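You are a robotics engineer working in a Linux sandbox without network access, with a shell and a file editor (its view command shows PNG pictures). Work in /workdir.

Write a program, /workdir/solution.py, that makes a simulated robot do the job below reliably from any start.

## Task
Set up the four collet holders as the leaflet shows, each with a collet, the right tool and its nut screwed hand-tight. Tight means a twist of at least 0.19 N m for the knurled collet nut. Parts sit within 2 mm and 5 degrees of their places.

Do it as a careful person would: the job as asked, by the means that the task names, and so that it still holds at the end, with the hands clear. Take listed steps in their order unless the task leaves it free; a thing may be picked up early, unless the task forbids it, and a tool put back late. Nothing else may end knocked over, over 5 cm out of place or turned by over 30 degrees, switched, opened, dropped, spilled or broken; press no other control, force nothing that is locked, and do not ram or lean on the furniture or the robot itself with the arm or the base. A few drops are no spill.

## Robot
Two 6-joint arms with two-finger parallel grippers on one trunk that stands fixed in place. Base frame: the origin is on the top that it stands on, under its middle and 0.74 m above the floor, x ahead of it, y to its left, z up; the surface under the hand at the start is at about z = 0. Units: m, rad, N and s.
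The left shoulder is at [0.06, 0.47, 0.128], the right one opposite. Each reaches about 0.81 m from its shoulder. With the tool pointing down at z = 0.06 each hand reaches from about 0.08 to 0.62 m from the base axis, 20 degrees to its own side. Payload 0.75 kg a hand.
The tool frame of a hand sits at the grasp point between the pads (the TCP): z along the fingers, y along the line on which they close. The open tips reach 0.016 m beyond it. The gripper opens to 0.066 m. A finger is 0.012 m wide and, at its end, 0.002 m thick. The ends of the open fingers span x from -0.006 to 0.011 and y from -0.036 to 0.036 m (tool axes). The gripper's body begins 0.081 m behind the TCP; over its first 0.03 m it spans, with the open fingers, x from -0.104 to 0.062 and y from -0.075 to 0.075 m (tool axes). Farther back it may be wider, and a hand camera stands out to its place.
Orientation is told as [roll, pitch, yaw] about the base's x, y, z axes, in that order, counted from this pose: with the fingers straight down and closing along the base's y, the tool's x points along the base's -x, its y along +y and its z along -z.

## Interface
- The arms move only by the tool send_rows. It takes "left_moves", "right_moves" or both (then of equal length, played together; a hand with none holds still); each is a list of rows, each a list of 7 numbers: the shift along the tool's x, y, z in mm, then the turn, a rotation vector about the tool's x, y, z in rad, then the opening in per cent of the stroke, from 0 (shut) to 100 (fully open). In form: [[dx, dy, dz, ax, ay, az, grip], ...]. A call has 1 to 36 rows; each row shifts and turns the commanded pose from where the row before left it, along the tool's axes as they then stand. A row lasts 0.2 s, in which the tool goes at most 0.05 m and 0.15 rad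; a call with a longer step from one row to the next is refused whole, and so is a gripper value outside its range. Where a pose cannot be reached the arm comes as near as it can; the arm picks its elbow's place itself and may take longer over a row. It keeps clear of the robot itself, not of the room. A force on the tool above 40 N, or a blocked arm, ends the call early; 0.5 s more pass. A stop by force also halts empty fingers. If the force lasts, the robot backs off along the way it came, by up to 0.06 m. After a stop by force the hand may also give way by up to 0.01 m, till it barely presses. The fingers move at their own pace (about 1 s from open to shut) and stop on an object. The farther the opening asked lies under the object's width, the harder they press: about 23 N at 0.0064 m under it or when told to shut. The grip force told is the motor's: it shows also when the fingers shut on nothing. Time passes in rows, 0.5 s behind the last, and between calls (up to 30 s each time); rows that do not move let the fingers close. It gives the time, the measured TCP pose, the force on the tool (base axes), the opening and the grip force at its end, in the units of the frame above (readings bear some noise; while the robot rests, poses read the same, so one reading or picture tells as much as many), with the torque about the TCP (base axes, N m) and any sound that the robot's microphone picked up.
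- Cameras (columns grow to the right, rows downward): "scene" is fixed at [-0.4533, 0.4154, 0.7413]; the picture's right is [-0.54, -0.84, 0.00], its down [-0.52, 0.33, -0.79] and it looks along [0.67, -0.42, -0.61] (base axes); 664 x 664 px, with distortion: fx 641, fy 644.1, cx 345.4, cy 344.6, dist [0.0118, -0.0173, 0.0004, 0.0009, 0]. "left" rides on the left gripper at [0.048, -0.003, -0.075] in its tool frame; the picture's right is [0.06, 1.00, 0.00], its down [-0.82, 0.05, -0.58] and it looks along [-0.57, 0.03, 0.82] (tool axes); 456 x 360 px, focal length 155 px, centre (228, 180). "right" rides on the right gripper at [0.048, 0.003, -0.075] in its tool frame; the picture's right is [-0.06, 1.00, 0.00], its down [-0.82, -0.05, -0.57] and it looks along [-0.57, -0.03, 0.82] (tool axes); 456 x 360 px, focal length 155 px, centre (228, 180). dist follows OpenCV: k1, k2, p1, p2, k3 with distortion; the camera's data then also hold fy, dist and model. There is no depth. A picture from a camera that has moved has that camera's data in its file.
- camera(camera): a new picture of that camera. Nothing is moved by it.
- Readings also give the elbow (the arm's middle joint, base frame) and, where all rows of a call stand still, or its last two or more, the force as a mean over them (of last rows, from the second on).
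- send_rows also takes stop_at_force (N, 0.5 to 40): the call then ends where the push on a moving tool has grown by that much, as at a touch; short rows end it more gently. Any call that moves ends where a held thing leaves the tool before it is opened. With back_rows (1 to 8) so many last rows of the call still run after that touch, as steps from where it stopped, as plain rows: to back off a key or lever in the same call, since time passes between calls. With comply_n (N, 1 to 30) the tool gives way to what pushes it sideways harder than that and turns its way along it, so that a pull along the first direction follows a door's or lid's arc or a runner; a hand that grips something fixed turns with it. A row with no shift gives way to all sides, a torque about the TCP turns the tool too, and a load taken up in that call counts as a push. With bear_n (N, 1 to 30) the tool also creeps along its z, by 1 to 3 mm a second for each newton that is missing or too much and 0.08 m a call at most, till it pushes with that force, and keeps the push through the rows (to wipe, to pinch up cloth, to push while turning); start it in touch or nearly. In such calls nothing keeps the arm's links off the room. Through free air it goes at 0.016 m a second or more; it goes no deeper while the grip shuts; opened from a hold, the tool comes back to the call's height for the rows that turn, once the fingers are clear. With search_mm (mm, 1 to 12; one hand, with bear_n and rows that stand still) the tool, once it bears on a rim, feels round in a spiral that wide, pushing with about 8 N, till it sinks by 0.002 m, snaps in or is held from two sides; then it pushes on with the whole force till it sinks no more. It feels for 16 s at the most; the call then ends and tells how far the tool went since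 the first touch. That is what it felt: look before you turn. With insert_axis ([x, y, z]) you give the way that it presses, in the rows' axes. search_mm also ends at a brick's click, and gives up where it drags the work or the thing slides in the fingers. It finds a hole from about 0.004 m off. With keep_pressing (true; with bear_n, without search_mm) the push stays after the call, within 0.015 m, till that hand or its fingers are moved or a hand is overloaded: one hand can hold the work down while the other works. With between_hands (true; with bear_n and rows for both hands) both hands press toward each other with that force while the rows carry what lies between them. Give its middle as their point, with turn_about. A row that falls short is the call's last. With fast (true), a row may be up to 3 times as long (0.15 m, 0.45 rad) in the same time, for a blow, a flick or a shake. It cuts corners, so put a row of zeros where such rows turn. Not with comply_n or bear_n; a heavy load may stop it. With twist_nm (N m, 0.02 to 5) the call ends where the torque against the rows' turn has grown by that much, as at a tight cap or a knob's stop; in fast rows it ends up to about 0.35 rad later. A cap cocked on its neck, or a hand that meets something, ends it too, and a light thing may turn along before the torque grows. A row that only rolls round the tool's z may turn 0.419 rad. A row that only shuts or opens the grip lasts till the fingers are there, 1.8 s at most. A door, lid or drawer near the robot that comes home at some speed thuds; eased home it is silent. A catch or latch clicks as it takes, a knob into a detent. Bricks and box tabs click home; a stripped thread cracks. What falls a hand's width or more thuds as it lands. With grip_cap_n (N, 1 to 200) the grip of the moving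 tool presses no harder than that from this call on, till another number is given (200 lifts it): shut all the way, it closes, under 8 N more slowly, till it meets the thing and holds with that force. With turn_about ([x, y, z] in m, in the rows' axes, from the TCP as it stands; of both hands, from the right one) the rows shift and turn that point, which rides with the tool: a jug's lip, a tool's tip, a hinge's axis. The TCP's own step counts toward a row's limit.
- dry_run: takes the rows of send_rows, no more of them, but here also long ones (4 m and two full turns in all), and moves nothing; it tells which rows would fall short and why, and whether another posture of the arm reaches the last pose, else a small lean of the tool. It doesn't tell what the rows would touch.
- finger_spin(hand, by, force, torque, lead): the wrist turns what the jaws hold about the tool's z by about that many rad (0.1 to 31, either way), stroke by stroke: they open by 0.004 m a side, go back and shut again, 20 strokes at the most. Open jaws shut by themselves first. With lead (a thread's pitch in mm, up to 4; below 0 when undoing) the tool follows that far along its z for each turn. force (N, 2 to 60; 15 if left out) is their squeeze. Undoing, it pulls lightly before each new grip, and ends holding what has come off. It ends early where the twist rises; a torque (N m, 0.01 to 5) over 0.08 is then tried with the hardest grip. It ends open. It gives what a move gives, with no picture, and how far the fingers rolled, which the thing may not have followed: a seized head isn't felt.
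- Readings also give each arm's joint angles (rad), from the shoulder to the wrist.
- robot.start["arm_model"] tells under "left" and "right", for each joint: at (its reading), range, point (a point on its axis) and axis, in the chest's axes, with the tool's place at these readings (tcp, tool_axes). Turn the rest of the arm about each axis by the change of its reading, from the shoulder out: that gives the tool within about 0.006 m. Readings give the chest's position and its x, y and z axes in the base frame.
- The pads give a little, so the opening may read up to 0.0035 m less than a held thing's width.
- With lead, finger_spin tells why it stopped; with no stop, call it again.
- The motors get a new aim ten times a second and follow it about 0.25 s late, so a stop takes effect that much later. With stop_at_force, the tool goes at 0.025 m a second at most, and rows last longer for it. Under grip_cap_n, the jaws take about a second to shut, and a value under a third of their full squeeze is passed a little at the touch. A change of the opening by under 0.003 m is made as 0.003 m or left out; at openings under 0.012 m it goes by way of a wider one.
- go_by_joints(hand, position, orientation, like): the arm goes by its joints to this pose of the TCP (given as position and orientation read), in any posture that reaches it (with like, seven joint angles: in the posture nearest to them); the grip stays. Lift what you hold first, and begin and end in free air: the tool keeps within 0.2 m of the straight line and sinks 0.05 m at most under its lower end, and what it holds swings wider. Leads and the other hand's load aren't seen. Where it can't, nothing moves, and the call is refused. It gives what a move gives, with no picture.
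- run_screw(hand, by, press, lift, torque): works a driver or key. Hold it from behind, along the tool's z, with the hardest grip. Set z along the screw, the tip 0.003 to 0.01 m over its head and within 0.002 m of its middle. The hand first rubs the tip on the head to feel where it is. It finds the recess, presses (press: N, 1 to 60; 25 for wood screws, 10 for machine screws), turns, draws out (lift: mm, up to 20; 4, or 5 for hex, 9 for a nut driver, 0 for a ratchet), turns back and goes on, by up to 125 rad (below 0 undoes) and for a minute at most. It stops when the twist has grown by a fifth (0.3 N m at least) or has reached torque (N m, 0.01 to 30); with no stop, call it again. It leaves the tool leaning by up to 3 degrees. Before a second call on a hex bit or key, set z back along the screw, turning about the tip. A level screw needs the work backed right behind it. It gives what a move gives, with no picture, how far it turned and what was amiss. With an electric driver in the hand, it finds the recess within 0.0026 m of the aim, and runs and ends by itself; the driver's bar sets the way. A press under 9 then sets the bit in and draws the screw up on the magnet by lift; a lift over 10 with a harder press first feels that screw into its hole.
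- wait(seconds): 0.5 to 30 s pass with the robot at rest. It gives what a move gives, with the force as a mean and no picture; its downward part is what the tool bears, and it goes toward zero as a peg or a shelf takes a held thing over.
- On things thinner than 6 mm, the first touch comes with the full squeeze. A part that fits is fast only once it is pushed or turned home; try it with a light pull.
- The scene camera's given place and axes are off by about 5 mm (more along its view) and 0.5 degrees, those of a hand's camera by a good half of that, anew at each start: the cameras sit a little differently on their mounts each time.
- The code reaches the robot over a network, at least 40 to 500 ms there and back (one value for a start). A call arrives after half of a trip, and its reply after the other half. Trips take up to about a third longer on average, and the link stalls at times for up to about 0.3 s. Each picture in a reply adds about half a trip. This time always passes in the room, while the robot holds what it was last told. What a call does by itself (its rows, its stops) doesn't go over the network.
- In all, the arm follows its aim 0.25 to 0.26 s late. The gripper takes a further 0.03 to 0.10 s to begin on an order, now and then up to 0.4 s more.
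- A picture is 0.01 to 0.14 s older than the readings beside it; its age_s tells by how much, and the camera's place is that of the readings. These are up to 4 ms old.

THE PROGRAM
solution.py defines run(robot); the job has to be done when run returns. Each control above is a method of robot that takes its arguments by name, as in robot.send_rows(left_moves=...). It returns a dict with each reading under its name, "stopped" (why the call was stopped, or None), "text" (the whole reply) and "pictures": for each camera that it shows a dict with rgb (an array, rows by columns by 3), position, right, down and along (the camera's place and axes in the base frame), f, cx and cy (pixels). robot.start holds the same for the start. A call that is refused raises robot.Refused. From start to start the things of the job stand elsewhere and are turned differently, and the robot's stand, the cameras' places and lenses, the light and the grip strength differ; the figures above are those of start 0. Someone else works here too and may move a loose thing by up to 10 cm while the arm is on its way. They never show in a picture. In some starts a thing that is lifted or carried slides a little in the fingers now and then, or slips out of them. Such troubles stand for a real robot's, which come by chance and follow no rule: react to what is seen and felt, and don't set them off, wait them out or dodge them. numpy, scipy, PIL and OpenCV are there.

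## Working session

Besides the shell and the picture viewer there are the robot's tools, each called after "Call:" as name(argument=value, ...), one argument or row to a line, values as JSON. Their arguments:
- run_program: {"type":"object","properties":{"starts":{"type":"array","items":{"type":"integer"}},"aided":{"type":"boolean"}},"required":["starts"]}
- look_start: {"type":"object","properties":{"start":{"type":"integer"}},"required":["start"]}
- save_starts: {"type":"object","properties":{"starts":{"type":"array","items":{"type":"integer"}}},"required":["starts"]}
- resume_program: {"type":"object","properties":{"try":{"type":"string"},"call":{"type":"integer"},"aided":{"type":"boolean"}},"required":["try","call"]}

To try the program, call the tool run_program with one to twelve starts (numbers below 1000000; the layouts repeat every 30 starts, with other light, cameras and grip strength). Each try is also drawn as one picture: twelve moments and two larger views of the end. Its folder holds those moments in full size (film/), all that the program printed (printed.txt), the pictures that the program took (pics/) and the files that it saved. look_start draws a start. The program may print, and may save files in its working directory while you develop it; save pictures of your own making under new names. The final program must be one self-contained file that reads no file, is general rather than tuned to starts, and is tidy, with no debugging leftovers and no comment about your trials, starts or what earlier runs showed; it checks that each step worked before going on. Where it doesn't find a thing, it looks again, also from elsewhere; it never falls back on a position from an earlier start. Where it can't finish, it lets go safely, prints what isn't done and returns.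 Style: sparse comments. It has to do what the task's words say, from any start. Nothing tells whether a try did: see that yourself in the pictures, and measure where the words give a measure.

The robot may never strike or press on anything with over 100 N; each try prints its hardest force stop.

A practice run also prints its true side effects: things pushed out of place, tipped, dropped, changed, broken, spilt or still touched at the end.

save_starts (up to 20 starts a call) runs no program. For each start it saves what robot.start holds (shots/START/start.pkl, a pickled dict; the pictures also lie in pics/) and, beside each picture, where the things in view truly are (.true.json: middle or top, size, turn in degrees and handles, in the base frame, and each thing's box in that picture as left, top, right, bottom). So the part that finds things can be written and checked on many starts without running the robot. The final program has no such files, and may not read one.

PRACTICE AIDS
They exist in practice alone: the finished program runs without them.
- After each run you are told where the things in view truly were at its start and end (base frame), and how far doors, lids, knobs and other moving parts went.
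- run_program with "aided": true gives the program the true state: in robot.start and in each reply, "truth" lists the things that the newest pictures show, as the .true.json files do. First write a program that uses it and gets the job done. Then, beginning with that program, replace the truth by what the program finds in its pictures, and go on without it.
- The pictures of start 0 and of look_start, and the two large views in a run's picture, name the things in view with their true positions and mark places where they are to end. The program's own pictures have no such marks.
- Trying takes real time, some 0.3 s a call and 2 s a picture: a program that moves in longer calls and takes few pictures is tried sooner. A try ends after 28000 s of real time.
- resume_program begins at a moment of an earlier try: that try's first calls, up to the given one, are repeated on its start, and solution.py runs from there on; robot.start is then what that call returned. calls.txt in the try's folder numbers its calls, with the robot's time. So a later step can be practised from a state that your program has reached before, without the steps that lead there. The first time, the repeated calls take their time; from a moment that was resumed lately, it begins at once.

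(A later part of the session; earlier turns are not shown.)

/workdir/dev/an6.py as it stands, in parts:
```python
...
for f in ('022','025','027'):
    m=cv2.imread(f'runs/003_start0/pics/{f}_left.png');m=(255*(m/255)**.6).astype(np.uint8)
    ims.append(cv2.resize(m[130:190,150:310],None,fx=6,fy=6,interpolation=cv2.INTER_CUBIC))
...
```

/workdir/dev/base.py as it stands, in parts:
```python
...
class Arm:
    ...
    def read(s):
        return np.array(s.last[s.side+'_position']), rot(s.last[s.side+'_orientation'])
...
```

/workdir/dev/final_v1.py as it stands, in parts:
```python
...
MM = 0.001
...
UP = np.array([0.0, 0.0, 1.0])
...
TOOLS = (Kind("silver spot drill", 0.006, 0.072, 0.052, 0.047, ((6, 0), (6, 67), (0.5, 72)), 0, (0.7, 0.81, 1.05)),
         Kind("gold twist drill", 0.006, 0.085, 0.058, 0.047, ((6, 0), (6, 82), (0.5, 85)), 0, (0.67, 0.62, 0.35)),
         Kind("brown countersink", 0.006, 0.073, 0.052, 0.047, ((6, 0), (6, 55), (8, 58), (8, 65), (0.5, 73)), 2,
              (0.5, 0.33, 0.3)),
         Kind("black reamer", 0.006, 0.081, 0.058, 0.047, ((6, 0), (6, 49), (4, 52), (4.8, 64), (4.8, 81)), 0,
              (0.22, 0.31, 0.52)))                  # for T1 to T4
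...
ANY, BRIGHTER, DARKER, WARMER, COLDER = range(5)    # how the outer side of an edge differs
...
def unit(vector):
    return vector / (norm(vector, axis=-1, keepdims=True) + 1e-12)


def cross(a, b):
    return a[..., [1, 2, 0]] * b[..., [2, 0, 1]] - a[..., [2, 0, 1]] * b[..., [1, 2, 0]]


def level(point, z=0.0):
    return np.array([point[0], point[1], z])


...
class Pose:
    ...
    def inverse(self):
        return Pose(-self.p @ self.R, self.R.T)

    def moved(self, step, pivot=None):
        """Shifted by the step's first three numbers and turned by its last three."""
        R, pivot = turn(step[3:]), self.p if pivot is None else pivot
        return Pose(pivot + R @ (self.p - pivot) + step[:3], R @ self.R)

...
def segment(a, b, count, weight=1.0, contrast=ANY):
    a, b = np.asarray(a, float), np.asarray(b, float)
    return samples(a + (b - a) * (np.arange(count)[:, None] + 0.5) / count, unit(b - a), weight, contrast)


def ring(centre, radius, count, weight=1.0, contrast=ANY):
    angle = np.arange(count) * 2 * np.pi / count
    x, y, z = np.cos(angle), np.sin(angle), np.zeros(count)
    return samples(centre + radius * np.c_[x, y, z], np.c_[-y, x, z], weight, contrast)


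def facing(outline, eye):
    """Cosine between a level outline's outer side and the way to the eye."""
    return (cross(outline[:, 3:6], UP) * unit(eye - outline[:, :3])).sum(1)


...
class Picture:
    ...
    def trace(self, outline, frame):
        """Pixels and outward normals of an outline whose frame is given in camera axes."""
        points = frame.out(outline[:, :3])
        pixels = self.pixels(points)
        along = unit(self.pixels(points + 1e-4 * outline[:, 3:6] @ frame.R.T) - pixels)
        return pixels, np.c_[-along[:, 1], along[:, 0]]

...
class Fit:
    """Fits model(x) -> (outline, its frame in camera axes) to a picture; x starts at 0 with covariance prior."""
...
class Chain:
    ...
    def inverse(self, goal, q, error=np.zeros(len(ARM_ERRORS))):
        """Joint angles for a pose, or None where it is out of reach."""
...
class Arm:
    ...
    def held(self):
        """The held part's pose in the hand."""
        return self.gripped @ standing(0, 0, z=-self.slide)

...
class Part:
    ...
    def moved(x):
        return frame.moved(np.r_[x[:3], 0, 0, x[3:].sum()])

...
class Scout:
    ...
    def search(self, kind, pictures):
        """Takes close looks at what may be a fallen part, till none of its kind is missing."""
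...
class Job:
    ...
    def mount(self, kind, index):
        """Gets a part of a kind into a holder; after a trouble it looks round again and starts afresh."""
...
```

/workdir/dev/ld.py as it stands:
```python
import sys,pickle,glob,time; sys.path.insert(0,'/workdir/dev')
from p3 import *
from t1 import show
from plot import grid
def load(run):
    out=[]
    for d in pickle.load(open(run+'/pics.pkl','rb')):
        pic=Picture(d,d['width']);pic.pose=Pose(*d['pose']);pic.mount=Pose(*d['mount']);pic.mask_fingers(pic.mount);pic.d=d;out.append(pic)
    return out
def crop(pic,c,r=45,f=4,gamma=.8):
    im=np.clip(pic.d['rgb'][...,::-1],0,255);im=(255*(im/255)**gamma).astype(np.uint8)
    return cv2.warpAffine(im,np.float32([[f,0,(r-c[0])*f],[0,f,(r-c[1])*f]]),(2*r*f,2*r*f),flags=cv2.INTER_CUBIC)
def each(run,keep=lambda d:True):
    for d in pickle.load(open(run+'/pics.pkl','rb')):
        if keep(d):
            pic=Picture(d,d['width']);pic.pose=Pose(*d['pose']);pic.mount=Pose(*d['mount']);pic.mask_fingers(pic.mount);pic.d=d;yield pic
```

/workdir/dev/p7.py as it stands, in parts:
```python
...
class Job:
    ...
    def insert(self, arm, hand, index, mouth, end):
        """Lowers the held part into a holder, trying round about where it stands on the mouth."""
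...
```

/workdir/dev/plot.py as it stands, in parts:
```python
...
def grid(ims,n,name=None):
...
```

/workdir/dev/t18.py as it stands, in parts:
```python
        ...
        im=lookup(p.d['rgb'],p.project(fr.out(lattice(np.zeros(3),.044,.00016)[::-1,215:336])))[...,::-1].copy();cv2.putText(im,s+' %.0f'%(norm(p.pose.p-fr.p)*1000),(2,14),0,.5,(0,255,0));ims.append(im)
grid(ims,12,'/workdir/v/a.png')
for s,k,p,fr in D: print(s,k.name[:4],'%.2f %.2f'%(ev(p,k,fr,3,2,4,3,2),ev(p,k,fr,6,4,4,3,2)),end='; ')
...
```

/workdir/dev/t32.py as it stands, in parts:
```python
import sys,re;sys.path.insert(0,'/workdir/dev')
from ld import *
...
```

Call:
run_program(
  starts=[110,121,132,143,154,165,176,187,198,209,234,245],
)

```text
start 110: the program ran to its end; ended at 788 s after 721 calls; force stops 0; side effects: none; picture: runs/023_start110/film.png
truly, at the start (base frame, m): collet middle [0.221, 0.264, 0.017], turned -76.0 degrees; spot drill middle [0.249, -0.271, 0.043], turned -100.0 degrees; collet middle [0.146, 0.051, 0.017], turned 156.0 degrees; twist drill middle [0.186, -0.315, 0.05], turned -60.0 degrees; collet middle [0.377, 0.298, 0.017], turned 38.0 degrees; countersink middle [0.24, -0.324, 0.044], turned -20.0 degrees; collet middle [0.379, 0.121, 0.017], turned 17.0 degrees; reamer middle [0.196, -0.262, 0.048], turned 20.0 degrees; knurled collet nut middle [0.214, 0.015, 0.012], turned -14.0 degrees; knurled collet nut middle [0.181, -0.057, 0.012], turned -158.0 degrees; knurled collet nut middle [0.248, -0.099, 0.012], turned 173.0 degrees; knurled collet nut middle [0.142, -0.146, 0.012], turned 158.0 degrees; collet block middle [0.3, 0.18, 0.01], turned -90.0 degrees; leaflet middle [0.584, 0.03, 0.133], turned -111.0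 degrees; tool block middle [0.218, -0.293, 0.016], turned -100.0 degrees
truly, at the end (base frame, m): collet middle [0.335, -0.06, 0.072], turned -46.0 degrees; spot drill middle [0.335, 0.02, 0.083], turned -130.0 degrees; twist drill middle [0.335, -0.06, 0.09], turned -89.0 degrees; collet middle [0.336, 0.02, 0.072], turned 56.0 degrees; countersink middle [0.335, -0.14, 0.084], turned -39.0 degrees; collet middle [0.335, -0.14, 0.072], turned 2.0 degrees; reamer middle [0.335, -0.22, 0.088], turned -24.0 degrees; knurled collet nut middle [0.335, 0.02, 0.08], turned 55.0 degrees; knurled collet nut middle [0.335, -0.06, 0.08], turned 150.0 degrees; knurled collet nut middle [0.335, -0.14, 0.08], turned 32.0 degrees; knurled collet nut middle [0.335, -0.22, 0.08], turned 97.0 degrees; tool block middle [0.218, -0.293, 0.016], turned -100.0 degrees; collet block middle [0.3, 0.18, 0.01], turned -90.0 degrees
All four holders are set up.

start 121: the program ran to its end; ended at 1261 s after 972 calls; force stops 0; side effects: none; picture: runs/023_start121/film.png
truly, at the start (base frame, m): collet middle [0.139, 0.319, 0.027], turned -62.0 degrees; spot drill middle [0.192, -0.245, 0.043], turned -99.0 degrees; collet middle [0.279, 0.241, 0.017], turned -35.0 degrees; twist drill middle [0.13, -0.289, 0.05], turned -59.0 degrees; collet middle [0.186, 0.193, 0.017], turned 121.0 degrees; countersink middle [0.184, -0.298, 0.044], turned -19.0 degrees; collet middle [0.264, 0.173, 0.017], turned -84.0 degrees; reamer middle [0.139, -0.236, 0.048], turned 21.0 degrees; knurled collet nut middle [0.152, 0.085, 0.012], turned 177.0 degrees; knurled collet nut middle [0.056, 0.099, 0.012], turned -91.0 degrees; knurled collet nut middle [0.155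, -0.039, 0.012], turned -17.0 degrees; knurled collet nut middle [-0.028, -0.103, 0.012], turned -78.0 degrees; leaflet middle [0.492, -0.101, 0.133], turned -100.0 degrees; collet block middle [0.176, 0.308, 0.01], turned -62.0 degrees; tool block middle [0.161, -0.267, 0.016], turned -99.0 degrees
truly, at the end (base frame, m): spot drill middle [0.235, 0.12, 0.083], turned -175.0 degrees; twist drill middle [0.235, 0.039, 0.09], turned 59.0 degrees; countersink middle [0.235, -0.039, 0.084], turned -37.0 degrees; reamer middle [0.235, -0.12, 0.088], turned -39.0 degrees; knurled collet nut middle [0.235, 0.04, 0.08], turned 1.0 degrees; knurled collet nut middle [0.235, 0.12, 0.08], turned -32.0 degrees; knurled collet nut middle [0.235, -0.04, 0.08], turned -130.0 degrees; knurled collet nut middle [0.235, -0.12, 0.08], turned -168.0 degrees; collet block middle [0.176, 0.308, 0.01], turned -62.0 degrees; tool block middle [0.161, -0.267, 0.016], turned -99.0 degrees
T1: the arm fell short
T4: stopped in row 5 (right hand): the held thing left the tool; the commanded pose is now the measured one
T4: stopped in row 1 (right hand): the held thing left the tool; the commanded pose is now the measured one
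All four holders are set up.

start 132: the program ran to its end; ended at 921 s after 800 calls; force stops 0; side effects: none; picture: runs/023_start132/film.png
truly, at the start (base frame, m): collet middle [0.223, 0.257, 0.027], turned -90.0 degrees; spot drill middle [0.333, -0.301, 0.043], turned -101.0 degrees; collet middle [0.199, 0.143, 0.017], turned 56.0 degrees; twist drill middle [0.269, -0.343, 0.05], turned -61.0 degrees; collet middle [0.393, 0.224, 0.017], turned 61.0 degrees; countersink middle [0.322, -0.354, 0.044], turned -21.0 degrees; collet middle [0.277, 0.203, 0.027], turned -39.0 degrees; reamer middle [0.28, -0.29, 0.048], turned 19.0 degrees; knurled collet nut middle [0.083, 0.078, 0.012], turned 25.0 degrees; knurled collet nut middle [0.147, -0.003, 0.012], turned -2.0 degrees; knurled collet nut middle [0.161, -0.066, 0.012], turned -171.0 degrees; knurled collet nut middle [0.166, -0.203, 0.012], turned 168.0 degrees; collet block middle [0.25, 0.23, 0.01], turned -90.0 degrees; leaflet middle [0.585, -0.093, 0.133], turned -83.0 degrees; tool block middle [0.301, -0.322, 0.016], turned -101.0 degrees
truly, at the end (base frame, m): collet middle [0.285, 0.07, 0.072], turned -60.0 degrees; spot drill middle [0.285, 0.07, 0.083], turned -86.0 degrees; collet middle [0.285, -0.17, 0.072], turned 0.0 degrees; twist drill middle [0.285, -0.011, 0.09], turned -76.0 degrees; collet middle [0.285, -0.011, 0.072], turned 82.0 degrees; countersink middle [0.285, -0.09, 0.084], turned -37.0 degrees; collet middle [0.285, -0.09, 0.072], turned 0.0 degrees; reamer middle [0.285, -0.17, 0.088], turned -15.0 degrees; knurled collet nut middle [0.285, 0.07, 0.08], turned 29.0 degrees; knurled collet nut middle [0.285, -0.01, 0.08], turned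 -130.0 degrees; knurled collet nut middle [0.285, -0.09, 0.08], turned 137.0 degrees; knurled collet nut middle [0.285, -0.17, 0.08], turned 83.0 degrees; tool block middle [0.301, -0.322, 0.016], turned -101.0 degrees; collet block middle [0.25, 0.23, 0.01], turned -90.0 degrees
All four holders are set up.

start 143: the program ran to its end; ended at 1179 s after 815 calls; force stops 0; side effects: none; picture: runs/023_start143/film.png
truly, at the start (base frame, m): collet middle [0.218, 0.318, 0.017], turned 33.0 degrees; spot drill middle [0.214, -0.153, 0.043], turned -89.0 degrees; collet middle [0.203, 0.229, 0.017], turned -178.0 degrees; twist drill middle [0.161, -0.208, 0.05], turned -49.0 degrees; collet middle [0.392, 0.351, 0.027], turned -20.0 degrees; countersink middle [0.215, -0.207, 0.044], turned -9.0 degrees; collet middle [0.423, 0.307, 0.027], turned -3.0 degrees; reamer middle [0.16, -0.154, 0.048], turned 31.0 degrees; knurled collet nut middle [0.188, 0.177, 0.012], turned 95.0 degrees; knurled collet nut middle [0.243, 0.053, 0.012], turned 24.0 degrees; knurled collet nut middle [0.26, -0.084, 0.012], turned -106.0 degrees; knurled collet nut middle [0.131, -0.077, 0.012], turned -106.0 degrees; tool block middle [0.187, -0.18, 0.016], turned -89.0 degrees; collet block middle [0.386, 0.313, 0.01], turned -54.0 degrees; leaflet middle [0.619, 0.139, 0.133], turned -88.0 degrees
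truly, at the end (base frame, m): twist drill middle [0.335, 0.09, 0.09], turned -93.0 degrees; collet middle [0.335, 0.09, 0.072], turned -22.0 degrees; countersink middle [0.335, 0.009, 0.084], turned -37.0 degrees; collet middle [0.335, 0.01, 0.072], turned 9.0 degrees; reamer middle [0.335, -0.07, 0.088], turned -28.0 degrees; knurled collet nut middle [0.335, 0.09, 0.08], turned 138.0 degrees; knurled collet nut middle [0.335, -0.07, 0.08], turned -125.0 degrees; knurled collet nut middle [0.335, 0.01, 0.08], turned -53.0 degrees; collet block middle [0.385, 0.313, 0.01], turned -54.0 degrees; tool block middle [0.187, -0.18, 0.016], turned -89.0 degrees
All four holders are set up.

start 154: the program ran to its end; ended at 824 s after 747 calls; force stops 0; side effects: none; picture: runs/023_start154/film.png
truly, at the start (base frame, m): collet middle [0.266, 0.348, 0.017], turned -157.0 degrees; spot drill middle [0.153, -0.188, 0.043], turned -64.0 degrees; collet middle [0.139, 0.203, 0.017], turned -150.0 degrees; twist drill middle [0.128, -0.26, 0.05], turned -24.0 degrees; collet middle [0.341, 0.377, 0.017], turned -46.0 degrees; countersink middle [0.176, -0.236, 0.044], turned 16.0 degrees; collet middle [0.431, 0.294, 0.017], turned 92.0 degrees; reamer middle [0.104, -0.212, 0.048], turned 56.0 degrees; knurled collet nut middle [0.137, 0.13, 0.012], turned -173.0 degrees; knurled collet nut middle [0.204, 0.108, 0.012], turned -169.0 degrees; knurled collet nut middle [0.113, 0.047, 0.012], turned 1.0 degrees; knurled collet nut middle [0.072, -0.076, 0.012], turned 94.0 degrees; collet block middle [0.205, 0.335, 0.01], turned -85.0 degrees; tool block middle [0.14, -0.224, 0.016], turned -64.0 degrees; leaflet middle [0.51, 0.029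, 0.133], turned -100.0 degrees
truly, at the end (base frame, m): collet middle [0.285, 0.09, 0.072], turned 4.0 degrees; spot drill middle [0.284, 0.17, 0.083], turned 10.0 degrees; collet middle [0.285, -0.07, 0.072], turned -104.0 degrees; twist drill middle [0.285, 0.089, 0.09], turned -70.0 degrees; collet middle [0.285, 0.17, 0.072], turned -48.0 degrees; countersink middle [0.285, 0.01, 0.084], turned -29.0 degrees; collet middle [0.285, 0.01, 0.072], turned 30.0 degrees; reamer middle [0.285, -0.07, 0.088], turned -2.0 degrees; knurled collet nut middle [0.285, 0.17, 0.08], turned -125.0 degrees; knurled collet nut middle [0.285, 0.09, 0.08], turned -31.0 degrees; knurled collet nut middle [0.285, 0.01, 0.08], turned 57.0 degrees; knurled collet nut middle [0.285, -0.07, 0.08], turned 17.0 degrees; collet block middle [0.204, 0.335, 0.01], turned -85.0 degrees; tool block middle [0.14, -0.224, 0.016], turned -64.0 degrees
All four holders are set up.

start 165: the program ran to its end; ended at 1110 s after 700 calls; force stops 0; side effects: none; picture: runs/023_start165/film.png
truly, at the start (base frame, m): collet middle [0.247, 0.241, 0.027], turned -110.0 degrees; spot drill middle [0.346, -0.409, 0.043], turned -110.0 degrees; collet middle [0.161, 0.085, 0.017], turned -68.0 degrees; twist drill middle [0.277, -0.441, 0.05], turned -70.0 degrees; collet middle [0.298, 0.223, 0.027], turned -76.0 degrees; countersink middle [0.328, -0.459, 0.044], turned -30.0 degrees; collet middle [0.28, 0.172, 0.027], turned -59.0 degrees; reamer middle [0.295, -0.39, 0.048], turned 10.0 degrees; knurled collet nut middle [0.216, 0.004, 0.012], turned -175.0 degrees; knurled collet nut middle [0.247, -0.077, 0.012], turned -23.0 degrees; knurled collet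 nut middle [0.127, -0.063, 0.012], turned -174.0 degrees; knurled collet nut middle [0.236, -0.172, 0.012], turned -116.0 degrees; collet block middle [0.263, 0.207, 0.01], turned -110.0 degrees; tool block middle [0.311, -0.425, 0.016], turned -110.0 degrees; leaflet middle [0.564, -0.022, 0.133], turned -80.0 degrees
truly, at the end (base frame, m): collet middle [0.335, 0.02, 0.072], turned -86.0 degrees; spot drill middle [0.335, 0.02, 0.083], turned -110.0 degrees; collet middle [0.335, -0.221, 0.072], turned -123.0 degrees; twist drill middle [0.335, -0.06, 0.09], turned -66.0 degrees; countersink middle [0.335, -0.14, 0.084], turned -15.0 degrees; collet middle [0.335, -0.14, 0.072], turned -115.0 degrees; reamer middle [0.335, -0.221, 0.088], turned -5.0 degrees; knurled collet nut middle [0.335, 0.02, 0.08], turned -115.0 degrees; knurled collet nut middle [0.335, -0.14, 0.08], turned 118.0 degrees; knurled collet nut middle [0.335, -0.06, 0.08], turned 70.0 degrees; knurled collet nut middle [0.335, -0.22, 0.08], turned 70.0 degrees; tool block middle [0.311, -0.425, 0.016], turned -110.0 degrees; collet block middle [0.263, 0.208, 0.01], turned -109.0 degrees
All four holders are set up.

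start 176: the program ran to its end; ended at 1273 s after 990 calls; force stops 0; side effects: none; picture: runs/023_start176/film.png
truly, at the start (base frame, m): collet middle [0.335, 0.272, 0.027], turned -98.0 degrees; spot drill middle [0.254, -0.298, 0.043], turned -79.0 degrees; collet middle [0.327, 0.219, 0.027], turned -81.0 degrees; twist drill middle [0.211, -0.361, 0.05], turned -39.0 degrees; collet middle [0.218, 0.184, 0.017], turned 85.0 degrees; countersink middle [0.264, -0.351, 0.044], turned 1.0 degrees; collet middle [0.381, 0.211, 0.027], turned -47.0 degrees; reamer middle [0.201, -0.308, 0.048], turned 41.0 degrees; knurled collet nut middle [0.098, 0.107, 0.012], turned -31.0 degrees; knurled collet nut middle [0.208, 0.107, 0.012], turned -122.0 degrees; knurled collet nut middle [0.131, -0.106, 0.012], turned -27.0 degrees; knurled collet nut middle [0.197, -0.159, 0.012], turned -1.0 degrees; leaflet middle [0.449, -0.164, 0.133], turned -87.0 degrees; collet block middle [0.358, 0.241, 0.01], turned -98.0 degrees; tool block middle [0.232, -0.33, 0.016], turned -79.0 degrees
truly, at the end (base frame, m): spot drill middle [0.285, 0.069, 0.083], turned -80.0 degrees; twist drill middle [0.285, -0.01, 0.09], turned -55.0 degrees; collet middle [0.285, -0.171, 0.072], turned 30.0 degrees; countersink middle [0.285, -0.091, 0.084], turned 149.0 degrees; reamer middle [0.285, -0.17, 0.088], turned -3.0 degrees; knurled collet nut middle [0.285, -0.01, 0.08], turned 69.0 degrees; knurled collet nut middle [0.285, 0.07, 0.08], turned -131.0 degrees; knurled collet nut middle [0.285, -0.09, 0.08], turned 55.0 degrees; knurled collet nut middle [0.285, -0.17, 0.08], turned -74.0 degrees; tool block middle [0.232, -0.33, 0.016], turned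 -79.0 degrees; collet block middle [0.358, 0.242, 0.01], turned -98.0 degrees; leaflet middle [0.449, -0.164, 0.133], turned -87.0 degrees
T3: the brown countersink does not go in
T4: the nut is not where it was
All four holders are set up.

start 187: the program ran to its end; ended at 856 s after 770 calls; force stops 0; side effects: none; picture: runs/023_start187/film.png
truly, at the start (base frame, m): collet middle [0.36, 0.274, 0.017], turned 29.0 degrees; spot drill middle [0.419, -0.292, 0.043], turned -75.0 degrees; collet middle [0.172, 0.172, 0.027], turned -80.0 degrees; twist drill middle [0.381, -0.358, 0.05], turned -35.0 degrees; collet middle [0.423, 0.172, 0.017], turned 161.0 degrees; countersink middle [0.433, -0.344, 0.044], turned 5.0 degrees; collet middle [0.447, 0.091, 0.017], turned -67.0 degrees; reamer middle [0.367, -0.306, 0.048], turned 45.0 degrees; knurled collet nut middle [0.196, 0.081, 0.012], turned 160.0 degrees; knurled collet nut middle [0.199, 0.007, 0.012], turned 123.0 degrees; knurled collet nut middle [0.2, -0.074, 0.012], turned -46.0 degrees; knurled collet nut middle [0.236, -0.214, 0.012], turned 133.0 degrees; collet block middle [0.202, 0.196, 0.01], turned -97.0 degrees; leaflet middle [0.607, 0.039, 0.133], turned -96.0 degrees; tool block middle [0.4, -0.325, 0.016], turned -75.0 degrees
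truly, at the end (base frame, m): collet middle [0.335, 0.069, 0.072], turned 30.0 degrees; spot drill middle [0.335, 0.07, 0.083], turned -57.0 degrees; twist drill middle [0.335, -0.011, 0.09], turned -36.0 degrees; collet middle [0.335, -0.01, 0.072], turned 0.0 degrees; countersink middle [0.335, -0.09, 0.084], turned 6.0 degrees; collet middle [0.335, -0.09, 0.072], turned -67.0 degrees; reamer middle [0.335, -0.17, 0.088], turned 0.0 degrees; knurled collet nut middle [0.335, 0.07, 0.08], turned -149.0 degrees; knurled collet nut middle [0.335, -0.01, 0.08], turned -3.0 degrees; knurled collet nut middle [0.335, -0.09, 0.08], turned -164.0 degrees; knurled collet nut middle [0.335, -0.17, 0.08], turned -49.0 degrees; tool block middle [0.4, -0.325, 0.016], turned -75.0 degrees; collet block middle [0.202, 0.195, 0.01], turned -97.0 degrees
All four holders are set up.

start 198: the program ran to its end; ended at 874 s after 745 calls; force stops 0; side effects: none; picture: runs/023_start198/film.png
truly, at the start (base frame, m): collet middle [0.31, 0.329, 0.017], turned -138.0 degrees; spot drill middle [0.168, -0.249, 0.043], turned -98.0 degrees; collet middle [0.102, 0.133, 0.017], turned 22.0 degrees; twist drill middle [0.107, -0.295, 0.05], turned -58.0 degrees; collet middle [0.189, 0.318, 0.017], turned 52.0 degrees; countersink middle [0.161, -0.302, 0.044], turned -18.0 degrees; collet middle [0.345, 0.228, 0.017], turned -132.0 degrees; reamer middle [0.115, -0.241, 0.048], turned 22.0 degrees; knurled collet nut middle [0.203, 0.1, 0.012], turned -74.0 degrees; knurled collet nut middle [0.069, -0.085, 0.012], turned -111.0 degrees; knurled collet nut middle [0.201, -0.002, 0.012], turned 72.0 degrees; knurled collet nut middle [0.147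, -0.079, 0.012], turned -122.0 degrees; collet block middle [0.25, 0.23, 0.01], turned -90.0 degrees; leaflet middle [0.485, 0.047, 0.133], turned -91.0 degrees; tool block middle [0.138, -0.272, 0.016], turned -98.0 degrees
truly, at the end (base frame, m): collet middle [0.285, 0.07, 0.072], turned -120.0 degrees; spot drill middle [0.285, 0.07, 0.083], turned -157.0 degrees; collet middle [0.285, -0.17, 0.072], turned -56.0 degrees; twist drill middle [0.285, -0.01, 0.09], turned -117.0 degrees; collet middle [0.285, -0.01, 0.072], turned 82.0 degrees; countersink middle [0.285, -0.09, 0.084], turned -33.0 degrees; collet middle [0.285, -0.09, 0.072], turned -133.0 degrees; reamer middle [0.285, -0.17, 0.088], turned -38.0 degrees; knurled collet nut middle [0.285, 0.07, 0.08], turned 85.0 degrees; knurled collet nut middle [0.285, -0.17, 0.08], turned 175.0 degrees; knurled collet nut middle [0.285, -0.01, 0.08], turned -114.0 degrees; knurled collet nut middle [0.285, -0.09, 0.08], turned 127.0 degrees; tool block middle [0.138, -0.272, 0.016], turned -98.0 degrees; collet block middle [0.25, 0.23, 0.01], turned -90.0 degrees
All four holders are set up.

start 209: the program ran to its end; ended at 1067 s after 766 calls; force stops 0; side effects: none; picture: runs/023_start209/film.png
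truly, at the start (base frame, m): collet middle [0.083, 0.332, 0.017], turned -126.0 degrees; spot drill middle [0.389, -0.223, 0.043], turned -98.0 degrees; collet middle [0.128, 0.141, 0.017], turned -169.0 degrees; twist drill middle [0.328, -0.269, 0.05], turned -58.0 degrees; collet middle [0.184, 0.423, 0.017], turned -137.0 degrees; countersink middle [0.381, -0.277, 0.044], turned -18.0 degrees; collet middle [0.361, 0.227, 0.027], turned -38.0 degrees; reamer middle [0.335, -0.216, 0.048], turned 22.0 degrees; knurled collet nut middle [0.216, 0.221, 0.012], turned 3.0 degrees; knurled collet nut middle [0.169, 0.065, 0.012], turned -169.0 degrees; knurled collet nut middle [0.196, -0.004, 0.012], turned -168.0 degrees; knurled collet nut middle [0.134, -0.16, 0.012], turned 107.0 degrees; collet block middle [0.334, 0.253, 0.01], turned -89.0 degrees; leaflet middle [0.554, 0.074, 0.133], turned -73.0 degrees; tool block middle [0.358, -0.246, 0.016], turned -98.0 degrees
truly, at the end (base frame, m): collet middle [0.285, 0.04, 0.072], turned -65.0 degrees; spot drill middle [0.285, 0.12, 0.083], turned -158.0 degrees; twist drill middle [0.285, 0.04, 0.09], turned -73.0 degrees; collet middle [0.285, 0.12, 0.072], turned -138.0 degrees; countersink middle [0.285, -0.04, 0.084], turned -34.0 degrees; collet middle [0.285, -0.04, 0.072], turned 26.0 degrees; reamer middle [0.285, -0.12, 0.088], turned -8.0 degrees; knurled collet nut middle [0.285, 0.12, 0.08], turned 77.0 degrees; knurled collet nut middle [0.285, 0.04, 0.08], turned -58.0 degrees; knurled collet nut middle [0.285, -0.04, 0.08], turned 79.0 degrees; knurled collet nut middle [0.285, -0.12, 0.08], turned 51.0 degrees; collet block middle [0.334, 0.253, 0.01], turned -89.0 degrees; tool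 block middle [0.358, -0.246, 0.016], turned -98.0 degrees
All four holders are set up.

start 234: the program ran to its end; ended at 1101 s after 900 calls; force stops 0; side effects: none; picture: runs/023_start234/film.png
truly, at the start (base frame, m): collet middle [0.104, 0.324, 0.017], turned 113.0 degrees; spot drill middle [0.291, -0.285, 0.043], turned -84.0 degrees; collet middle [0.271, 0.182, 0.027], turned -73.0 degrees; twist drill middle [0.244, -0.344, 0.05], turned -44.0 degrees; collet middle [0.431, 0.212, 0.017], turned -154.0 degrees; countersink middle [0.297, -0.339, 0.044], turned -4.0 degrees; collet middle [0.387, 0.184, 0.011], turned 57.0 degrees; reamer middle [0.238, -0.291, 0.048], turned 36.0 degrees; knurled collet nut middle [0.196, 0.075, 0.012], turned -156.0 degrees; knurled collet nut middle [0.121, 0.053, 0.012], turned -55.0 degrees; knurled collet nut middle [0.097, -0.06, 0.012], turned 121.0 degrees; knurled collet nut middle [0.134, -0.183, 0.012], turned 44.0 degrees; collet block middle [0.298, 0.209, 0.01], turned -90.0 degrees; leaflet middle [0.546, -0.083, 0.133], turned -89.0 degrees; tool block middle [0.268, -0.315, 0.016], turned -84.0 degrees
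truly, at the end (base frame, m): spot drill middle [0.285, 0.07, 0.083], turned -82.0 degrees; collet middle [0.285, -0.17, 0.072], turned -47.0 degrees; twist drill middle [0.285, -0.01, 0.09], turned -59.0 degrees; collet middle [0.285, -0.09, 0.072], turned -168.0 degrees; countersink middle [0.284, -0.09, 0.084], turned -19.0 degrees; collet middle [0.285, 0.07, 0.072], turned -155.0 degrees; reamer middle [0.285, -0.17, 0.088], turned 6.0 degrees; knurled collet nut middle [0.285, 0.07, 0.08], turned -15.0 degrees; knurled collet nut middle [0.285, -0.01, 0.08], turned 175.0 degrees; knurled collet nut middle [0.285, -0.09, 0.08], turned -71.0 degrees; knurled collet nut middle [0.285, -0.17, 0.08], turned -27.0 degrees; tool block middle [0.268, -0.315, 0.016], turned -84.0 degrees; collet block middle [0.298, 0.209, 0.01], turned -90.0 degrees
All four holders are set up.

start 245: the program ran to its end; ended at 1040 s after 775 calls; force stops 0; side effects: none; picture: runs/023_start245/film.png
truly, at the start (base frame, m): collet middle [0.223, 0.307, 0.027], turned -90.0 degrees; spot drill middle [0.286, -0.261, 0.043], turned -82.0 degrees; collet middle [0.245, 0.203, 0.017], turned -132.0 degrees; twist drill middle [0.24, -0.322, 0.05], turned -42.0 degrees; collet middle [0.359, 0.357, 0.017], turned -98.0 degrees; countersink middle [0.294, -0.314, 0.044], turned -2.0 degrees; collet middle [0.277, 0.253, 0.027], turned -39.0 degrees; reamer middle [0.233, -0.268, 0.048], turned 38.0 degrees; knurled collet nut middle [0.146, 0.178, 0.012], turned 68.0 degrees; knurled collet nut middle [0.167, 0.027, 0.012], turned 168.0 degrees; knurled collet nut middle [0.212, -0.078, 0.012], turned 178.0 degrees; knurled collet nut middle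 [0.087, -0.063, 0.012], turned 127.0 degrees; collet block middle [0.25, 0.28, 0.01], turned -90.0 degrees; leaflet middle [0.516, 0.123, 0.133], turned -83.0 degrees; tool block middle [0.263, -0.291, 0.016], turned -82.0 degrees
truly, at the end (base frame, m): collet middle [0.285, 0.04, 0.072], turned -60.0 degrees; spot drill middle [0.285, 0.12, 0.083], turned -23.0 degrees; collet middle [0.285, -0.12, 0.072], turned -103.0 degrees; twist drill middle [0.285, 0.04, 0.09], turned -69.0 degrees; collet middle [0.285, 0.12, 0.072], turned -8.0 degrees; countersink middle [0.285, -0.04, 0.084], turned -17.0 degrees; collet middle [0.285, -0.04, 0.072], turned -4.0 degrees; reamer middle [0.285, -0.12, 0.088], turned 7.0 degrees; knurled collet nut middle [0.285, 0.12, 0.08], turned 119.0 degrees; knurled collet nut middle [0.285, 0.04, 0.08], turned -112.0 degrees; knurled collet nut middle [0.285, -0.12, 0.08], turned 137.0 degrees; knurled collet nut middle [0.285, -0.04, 0.08], turned 77.0 degrees; tool block middle [0.262, -0.291, 0.016], turned -83.0 degrees; collet block middle [0.25, 0.28, 0.01], turned -90.0 degrees
All four holders are set up.
```

```bash
cd /workdir; ls runs/023_start143 runs/023_start143/film; ls runs/023_start143/pics | tail -6; grep -n -i -E "fell|stop|thud|crack" runs/023_start121/calls.txt | head; head -3 runs/023_start121/calls.txt | cut -c1-200
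```

```text
runs/023_start143:
calls.txt
film
film.png
pics
printed.txt
solution.py

runs/023_start143/film:
00_0s.png
01_36s.png
02_88s.png
03_130s.png
04_188s.png
05_292s.png
06_404s.png
07_619s.png
08_724s.png
09_847s.png
10_1042s.png
11_1179s.png
790_right.json
790_right.png
810_right.json
810_right.png
872_right.json
872_right.png
1 0.2 s dry_run
2 5.8 s send_rows
3 6.0 s dry_run
```

View /workdir/runs/023_start143/film.png

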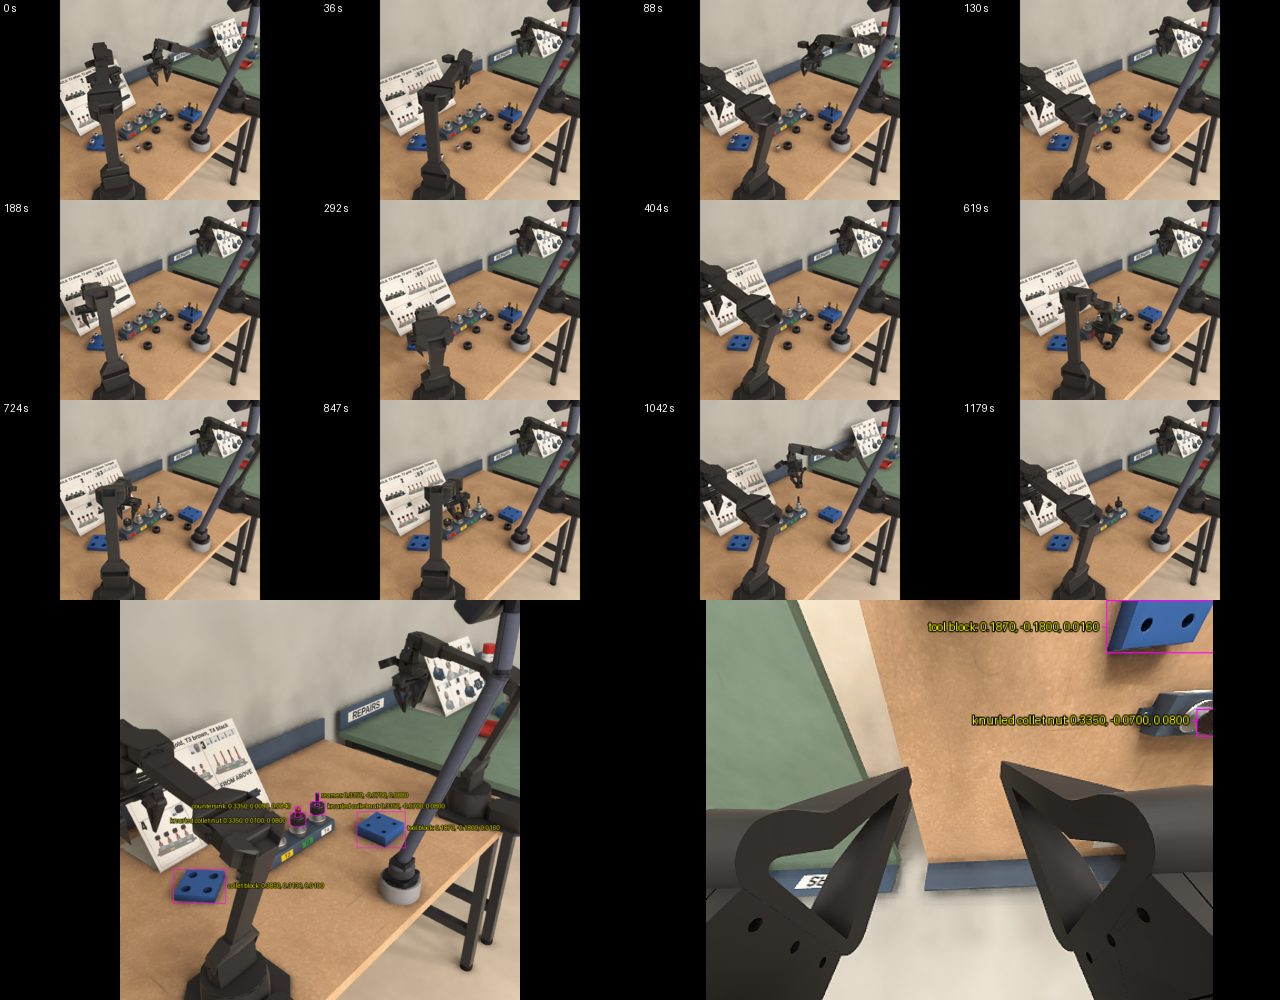

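```bash
cd /workdir && ls runs/023_start143/pics/*.png | sed 's/.*\///; s/.png//' | tr '\n' ' ' | tail -c 520; echo; cat runs/023_start121/printed.txt; ls runs/023_start121/pics/*.png | sed 's/.*\///; s/_left.png/l/; s/_right.png/r/' | tr '\n' ' '; echo; cat runs/023_start121/pics/$(ls runs/023_start121/pics | sed -n 21p) | head -c 400
```

```text
 294_right 327_right 329_right 331_right 337_right 339_right 343_right 348_right 383_left 386_left 389_left 395_left 397_left 401_left 403_left 437_right 440_right 442_right 449_right 451_right 454_right 457_right 483_left 487_left 491_left 499_left 501_left 504_left 506_left 562_left 570_left 572_left 574_left 581_left 583_left 586_left 588_left 652_left 659_left 662_left 665_left 670_left 672_left 675_left 678_left 759_left 771_right 774_right 776_right 780_right 782_right 787_right 790_right 810_right 872_right 
T1: the arm fell short
T4: stopped in row 5 (right hand): the held thing left the tool; the commanded pose is now the measured one
T4: stopped in row 1 (right hand): the held thing left the tool; the commanded pose is now the measured one
All four holders are set up.
000l 000r 000_scene.png 006l 010l 013l 018l 022l 026l 029l 033l 040r 044r 047r 052r 056r 060r 063r 067r 072r 075r 091l 093l 095l 102l 1032r 104l 108l 114l 127l 138l 141l 143l 149l 151l 155l 157l 172l 180l 182l 184l 186l 189l 192l 195l 209l 217l 219l 221l 223l 225l 228l 231l 246l 256r 258r 260r 264r 266r 269r 272r 285r 295r 318r 320r 322r 325r 327r 331r 333r 369r 371r 373r 381r 383r 386r 391r 418r 420r 423r 431r 433r 437r 438r 471l 474l 476l 478l 480l 483l 485l 563l 577l 580l 582l 588l 590l 593l 595l 620l 680l 695r 697r 699r 703r 705r 708r 711r 731r 791r 805r 807r 811r 813r 819r 829l 832l 835l 839l 844r 847r 850r 853r 866r 868r 870r 878r 881r 888r 898l 901l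 904l 907l 912r 916r 919r 922r 934r 936r 938r 941r 943r 947r 949r 
{"position": [0.2523, 0.3968, 0.3248], "right": [0.9952, 0.0977, -0.0067], "down": [0.0825, -0.7994, 0.5952], "along": [0.0528, -0.5929, -0.8035], "f": 154.8, "cx": 228.0, "cy": 180.0, "age_s": 0.107}
```

```bash
cd /workdir && cat > dev/pv.py <<'E'
import sys;sys.path.insert(0,'/workdir/dev')
import cv2,glob,os,numpy as np
from plot import grid
# pv.py run:n,n ... program's own pictures; env B=x0,y0,x1,y1,f,cols
x0,y0,x1,y1,f,cols=eval(os.environ.get('B','78,0,378,230,1.3,3'));ims=[]
for a in sys.argv[1:]:
    run,ns=a.split(':')
    for n in ns.split(','):
        im=cv2.imread(glob.glob(f'/workdir/runs/{run}/pics/{int(n):03d}_*.png')[0]);im=(255*(im/255)**.75).astype(np.uint8)
        im=cv2.resize(im[y0:y1,x0:x1],None,fx=f,fy=f,interpolation=cv2.INTER_CUBIC).copy();cv2.putText(im,run[9:]+':'+n,(2,14),0,.5,(0,255,0));ims.append(im)
grid(ims,cols,'/workdir/v/a.png')
E
B=28,0,428,230,1.1,3 python3 dev/pv.py 023_start143:562,652,678 023_start121:256,258,272,285,295,437; awk '$1>=222 && $1<=262' runs/023_start121/calls.txt | awk '{printf "%s:%s%s ",$1,$2,substr($4,1,1)}'
```

```text
222:291.7s 223:291.9c 224:293.5s 225:293.7c 226:294.8s 227:295.8s 228:297.1s 229:297.3c 230:299.2s 231:299.4c 232:299.8d 233:303.9s 234:304.2c 235:305.9s 236:306.1c 237:307.4s 238:308.4s 239:309.3s 240:310.2s 241:311.2s 242:312.1s 243:313.0s 244:314.0s 245:314.9s 246:315.8s 247:317.0s 248:317.9s 249:318.2c 250:319.3s 251:320.3s 252:321.3s 253:322.2s 254:323.1s 255:324.3s 256:325.2s 257:326.1s 258:326.3c 259:327.5s 260:328.4s 261:329.4s 262:330.4s 
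```

View /workdir/v/a.png

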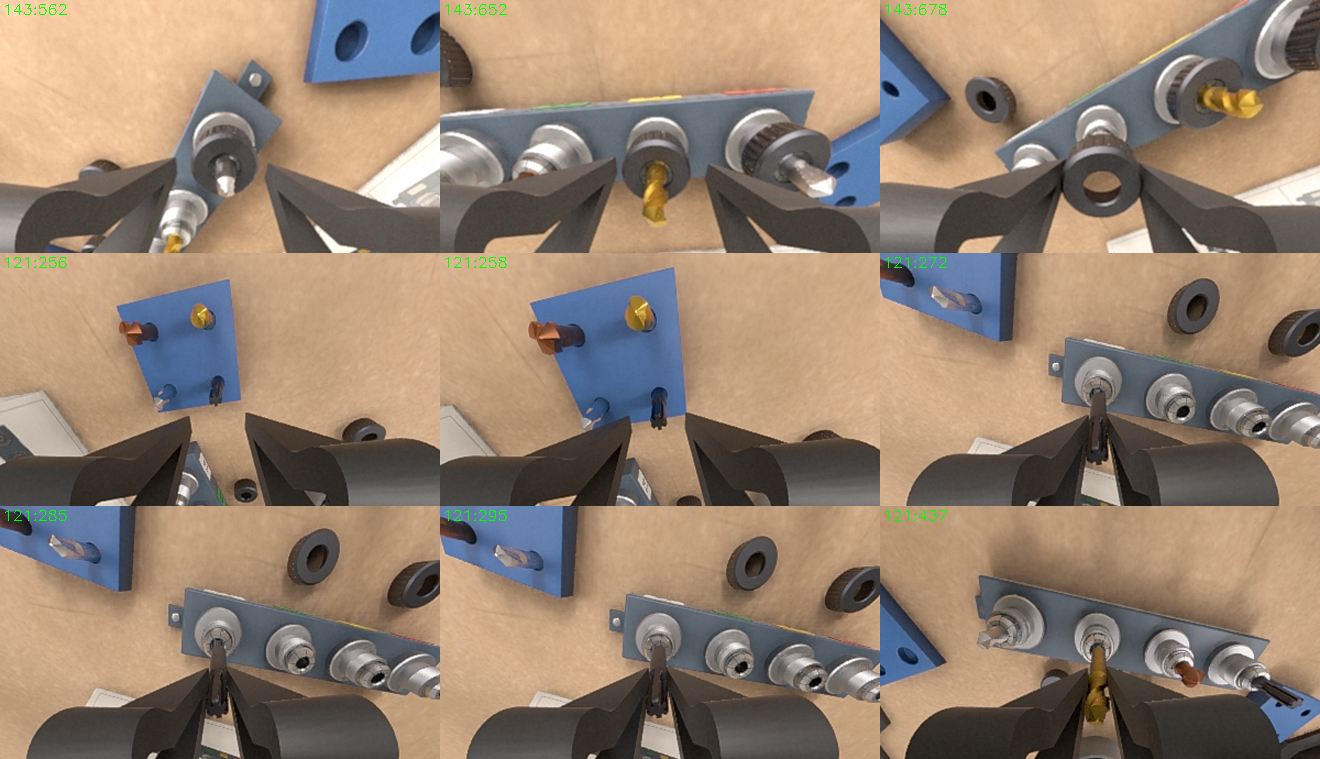

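```bash
cd /workdir; cat > dev/t33.py <<'E'
import sys,re;sys.path.insert(0,'/workdir/dev')
from ld import *
K={k.name:k for k in TOOLS}
def shank_outline(kind,eye):
    out=unit(level(eye));side=cross(UP,out)*kind.radius
    foot=ring(0.5*MM*UP,kind.radius,36,1.5,COLDER)[::-1].copy();foot[:,3:6]*=-1
    foot=ring(0.5*MM*UP,kind.radius,36,1.5,COLDER);foot[:,6]*=facing(foot,eye)>0.05
    return np.vstack([foot,segment(side,side+.03*UP,14,1,COLDER),segment(-side+.03*UP,-side,14,1,COLDER)])
ims=[];rows=[]
for run in sys.argv[1:]:
    segs={}
    for seg in open(run+'/log.txt').read().split('PLAN ')[1:]:
        if seg.split()[0] in('gold','brown') and 'TRUTH over' in seg:
            s=re.split(r'\nERR|\nTROUBLE',seg)[0];ns=[int(n) for n in re.findall(r'fit rack pic (\d+)',s)]
            e=re.search(r'\nERR.*?\[(.*?)\] tilt \[(.*?)\]',seg)
            segs[ns[0]]=(ns[:-1] if e else ns,s.count('BLOCKED'),e and e.group(1),re.search(r'lean (\S+)',seg).group(1))
    want={n:k for k,v in segs.items() for n in v[0]};res={}
    for pic in each(run,lambda d:d['n'] in want):
        name,p,R=pic.d['held'];kind=K[name];held=Pose(p,R);pivot=held.out(kind.hold*UP)
        def model(x):
            frame=pic.mount.inverse()@held.moved(np.r_[0,0,0,cross(held.R[:,2],-(x[0]*cross(np.array([0,1.,0]),held.R[:,2])+x[1]*np.array([0,1.,0])))/kind.hold],pivot)
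            return shank_outline(kind,frame.inverse().p),frame
        f=Fit(pic,model,[2*MM,1.5*MM]);t=[t for t in pic.d['truth'] if t['name']==name.split(' ',1)[1]]
        res.setdefault(want[pic.d['n']],[name[:4]]).append('(%.1f,%.1f s%.1f t%s)'%(f.x[0]/MM,f.x[1]/MM,f.score,t[0]['tilt'] if t else '?'))
        if segs[want[pic.d['n']]][1] and len(ims)<24 and len(res[want[pic.d['n']]])<5:
            o,fr=model(f.x);uv,_=pic.trace(o,fr);c=uv[:36].mean(0).round()+[0,10];im=crop(pic,c,26,4)
            for (a,b),w in zip((uv-c+26)*4,o[:,6]):
                if w: cv2.circle(im,(int(a),int(b)),1,(0,255,0),-1)
            ims.append(im)
    for k,v in res.items(): print(run[5:8]+run[14:],'l'+segs[k][3],'B%d'%segs[k][1],' '.join(v[:6]),'E',' '.join('%.1f'%float(z) for z in segs[k][2].split()) if segs[k][2] else '')
grid(ims,6,'v/a.png')
E
OMP_NUM_THREADS=1 timeout 500 python3 dev/t33.py runs/022_start{44,47,52,55,6,23,30,40,42,43} runs/020_start{46,54,23} runs/019_start{2,18}
```

```text
02244 l-0 B8 brow (1.4,1.1 s0.9 t2) (1.5,1.1 s0.7 t2) (1.0,2.6 s0.5 t3) (-1.4,1.0 s0.7 t2) (-3.7,1.4 s0.8 t5) E 
02244 l-46 B0 brow (0.6,1.1 s0.8 t1) (-0.8,-0.3 s0.8 t2) E -0.2 0.1
02244 l-0 B0 gold (1.5,-0.4 s0.9 t2) (1.4,-0.2 s0.8 t1) E -0.8 -0.6
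02247 l-0 B0 brow (1.5,-0.8 s0.8 t1) (-2.4,-0.5 s0.7 t1) E -0.9 -0.3
02247 l-0 B2 gold (1.7,-0.5 s0.7 t2) (-1.4,-0.1 s0.8 t1) (1.8,-0.4 s0.7 t2) (0.3,-0.6 s0.7 t1) E -1.7 -0.4
02252 l-0 B3 brow (2.3,0.1 s0.9 t2) (-2.9,0.3 s0.8 t1) (2.9,-2.8 s0.7 t3) (-1.3,-0.6 s0.6 t3) (-3.6,-1.4 s0.7 t3) E -0.9 -2.5
02252 l-0 B0 gold (0.6,-0.3 s0.8 t1) (-2.4,0.5 s0.8 t0) E 0.1 0.1
02255 l-0 B2 brow (2.2,0.8 s0.9 t2) (-2.5,0.3 s0.7 t2) (1.1,0.4 s0.7 t1) (-0.9,-0.4 s0.8 t1) E -2.6 -0.6
02255 l-0 B0 gold (0.6,-0.3 s0.8 t1) (-2.9,-0.4 s0.8 t0) E -0.5 0.3
0226 l-0 B0 brow (0.9,-0.2 s0.6 t1) (-2.8,-0.6 s0.7 t0) E -0.4 0.7
0226 l-0 B0 gold (0.7,-0.5 s0.6 t2) (-3.1,-0.6 s0.6 t1) E -0.3 -0.5
02223 l10 B0 brow (1.3,0.5 s0.9 t1) (-2.2,0.1 s0.7 t0) E 0.8 0.3
02223 l30 B0 gold (1.7,0.6 s0.9 t2) (1.1,0.6 s0.9 t1) E 1.2 -0.6
02230 l-0 B0 brow (-2.5,-1.3 s0.8 t2) (-1.2,-0.7 s0.7 t0) E 0.6 -0.5
02230 l20 B0 gold (0.7,-0.2 s0.9 t2) (0.8,-0.1 s0.9 t0) E 0.4 -0.5
02240 l-0 B0 brow (-3.1,-0.6 s0.5 t1) (-2.5,0.6 s0.7 t1) E -1.4 0.1
02240 l-0 B0 gold (1.1,0.2 s0.6 t1) (-1.6,-0.4 s0.6 t0) E 0.3 -0.4
02242 l-0 B0 brow (1.3,-0.6 s0.8 t2) (1.0,-0.6 s0.8 t1) E -1.3 -0.6
02242 l-0 B0 gold (0.6,-0.3 s0.8 t1) (0.7,-0.3 s0.8 t0) E -0.6 -0.2
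02243 l-0 B0 brow (1.6,0.5 s0.9 t0) (-1.4,-0.1 s0.7 t1) E -0.6 -1.4
02243 l-10 B0 gold (-3.2,0.9 s0.8 t1) (-1.3,0.4 s0.8 t0) E -0.2 -0.2
02046 l10 B2 brow (2.4,1.0 s1.0 t1) (1.9,1.1 s0.7 t2) (3.0,0.7 s0.8 t3) (-1.4,-0.8 s0.8 t2) E -1.3 -0.4
02046 l30 B0 gold (1.2,-0.4 s0.9 t1) (0.9,-0.3 s0.9 t0) E -0.5 0.2
02054 l-0 B0 brow (0.5,0.4 s0.9 t1) (-3.7,0.2 s0.8 t1) E -0.5 -0.3
02054 l-0 B2 gold (0.3,0.3 s0.9 t0) (0.4,0.2 s0.8 t1) (0.4,-0.5 s0.8 t0) (0.4,-0.4 s0.7 t1) E -0.4 -1.1
02023 l10 B1 brow (1.5,1.2 s0.9 t1) (0.7,1.2 s0.8 t2) (-1.4,0.2 s0.8 t2) E 1.7 0.5
02023 l30 B1 gold (1.2,-0.3 s0.9 t2) (0.5,-0.3 s0.9 t1) (0.5,-0.1 s0.9 t1) E 0.7 -0.6
0192 l-0 B3 brow (0.5,-0.5 s0.8 t2) (0.2,-0.8 s0.8 t0) (0.4,-1.2 s0.7 t1) (0.5,-3.9 s0.6 t4) (0.4,-3.8 s0.7 t3) E -1.1 -2.7
0192 l20 B0 gold (1.1,-0.4 s0.9 t1) (0.4,-0.3 s0.8 t0) E -0.8 -0.2
01918 l-0 B2 brow (3.7,1.8 s0.7 t3) (-1.4,0.6 s0.7 t3) (2.8,1.6 s0.7 t3) (-1.0,-0.0 s0.7 t2) E -1.2 0.3
01918 l-0 B0 gold (1.9,-0.2 s0.9 t1) (1.4,-0.2 s0.8 t1) E -1.0 0.4
```

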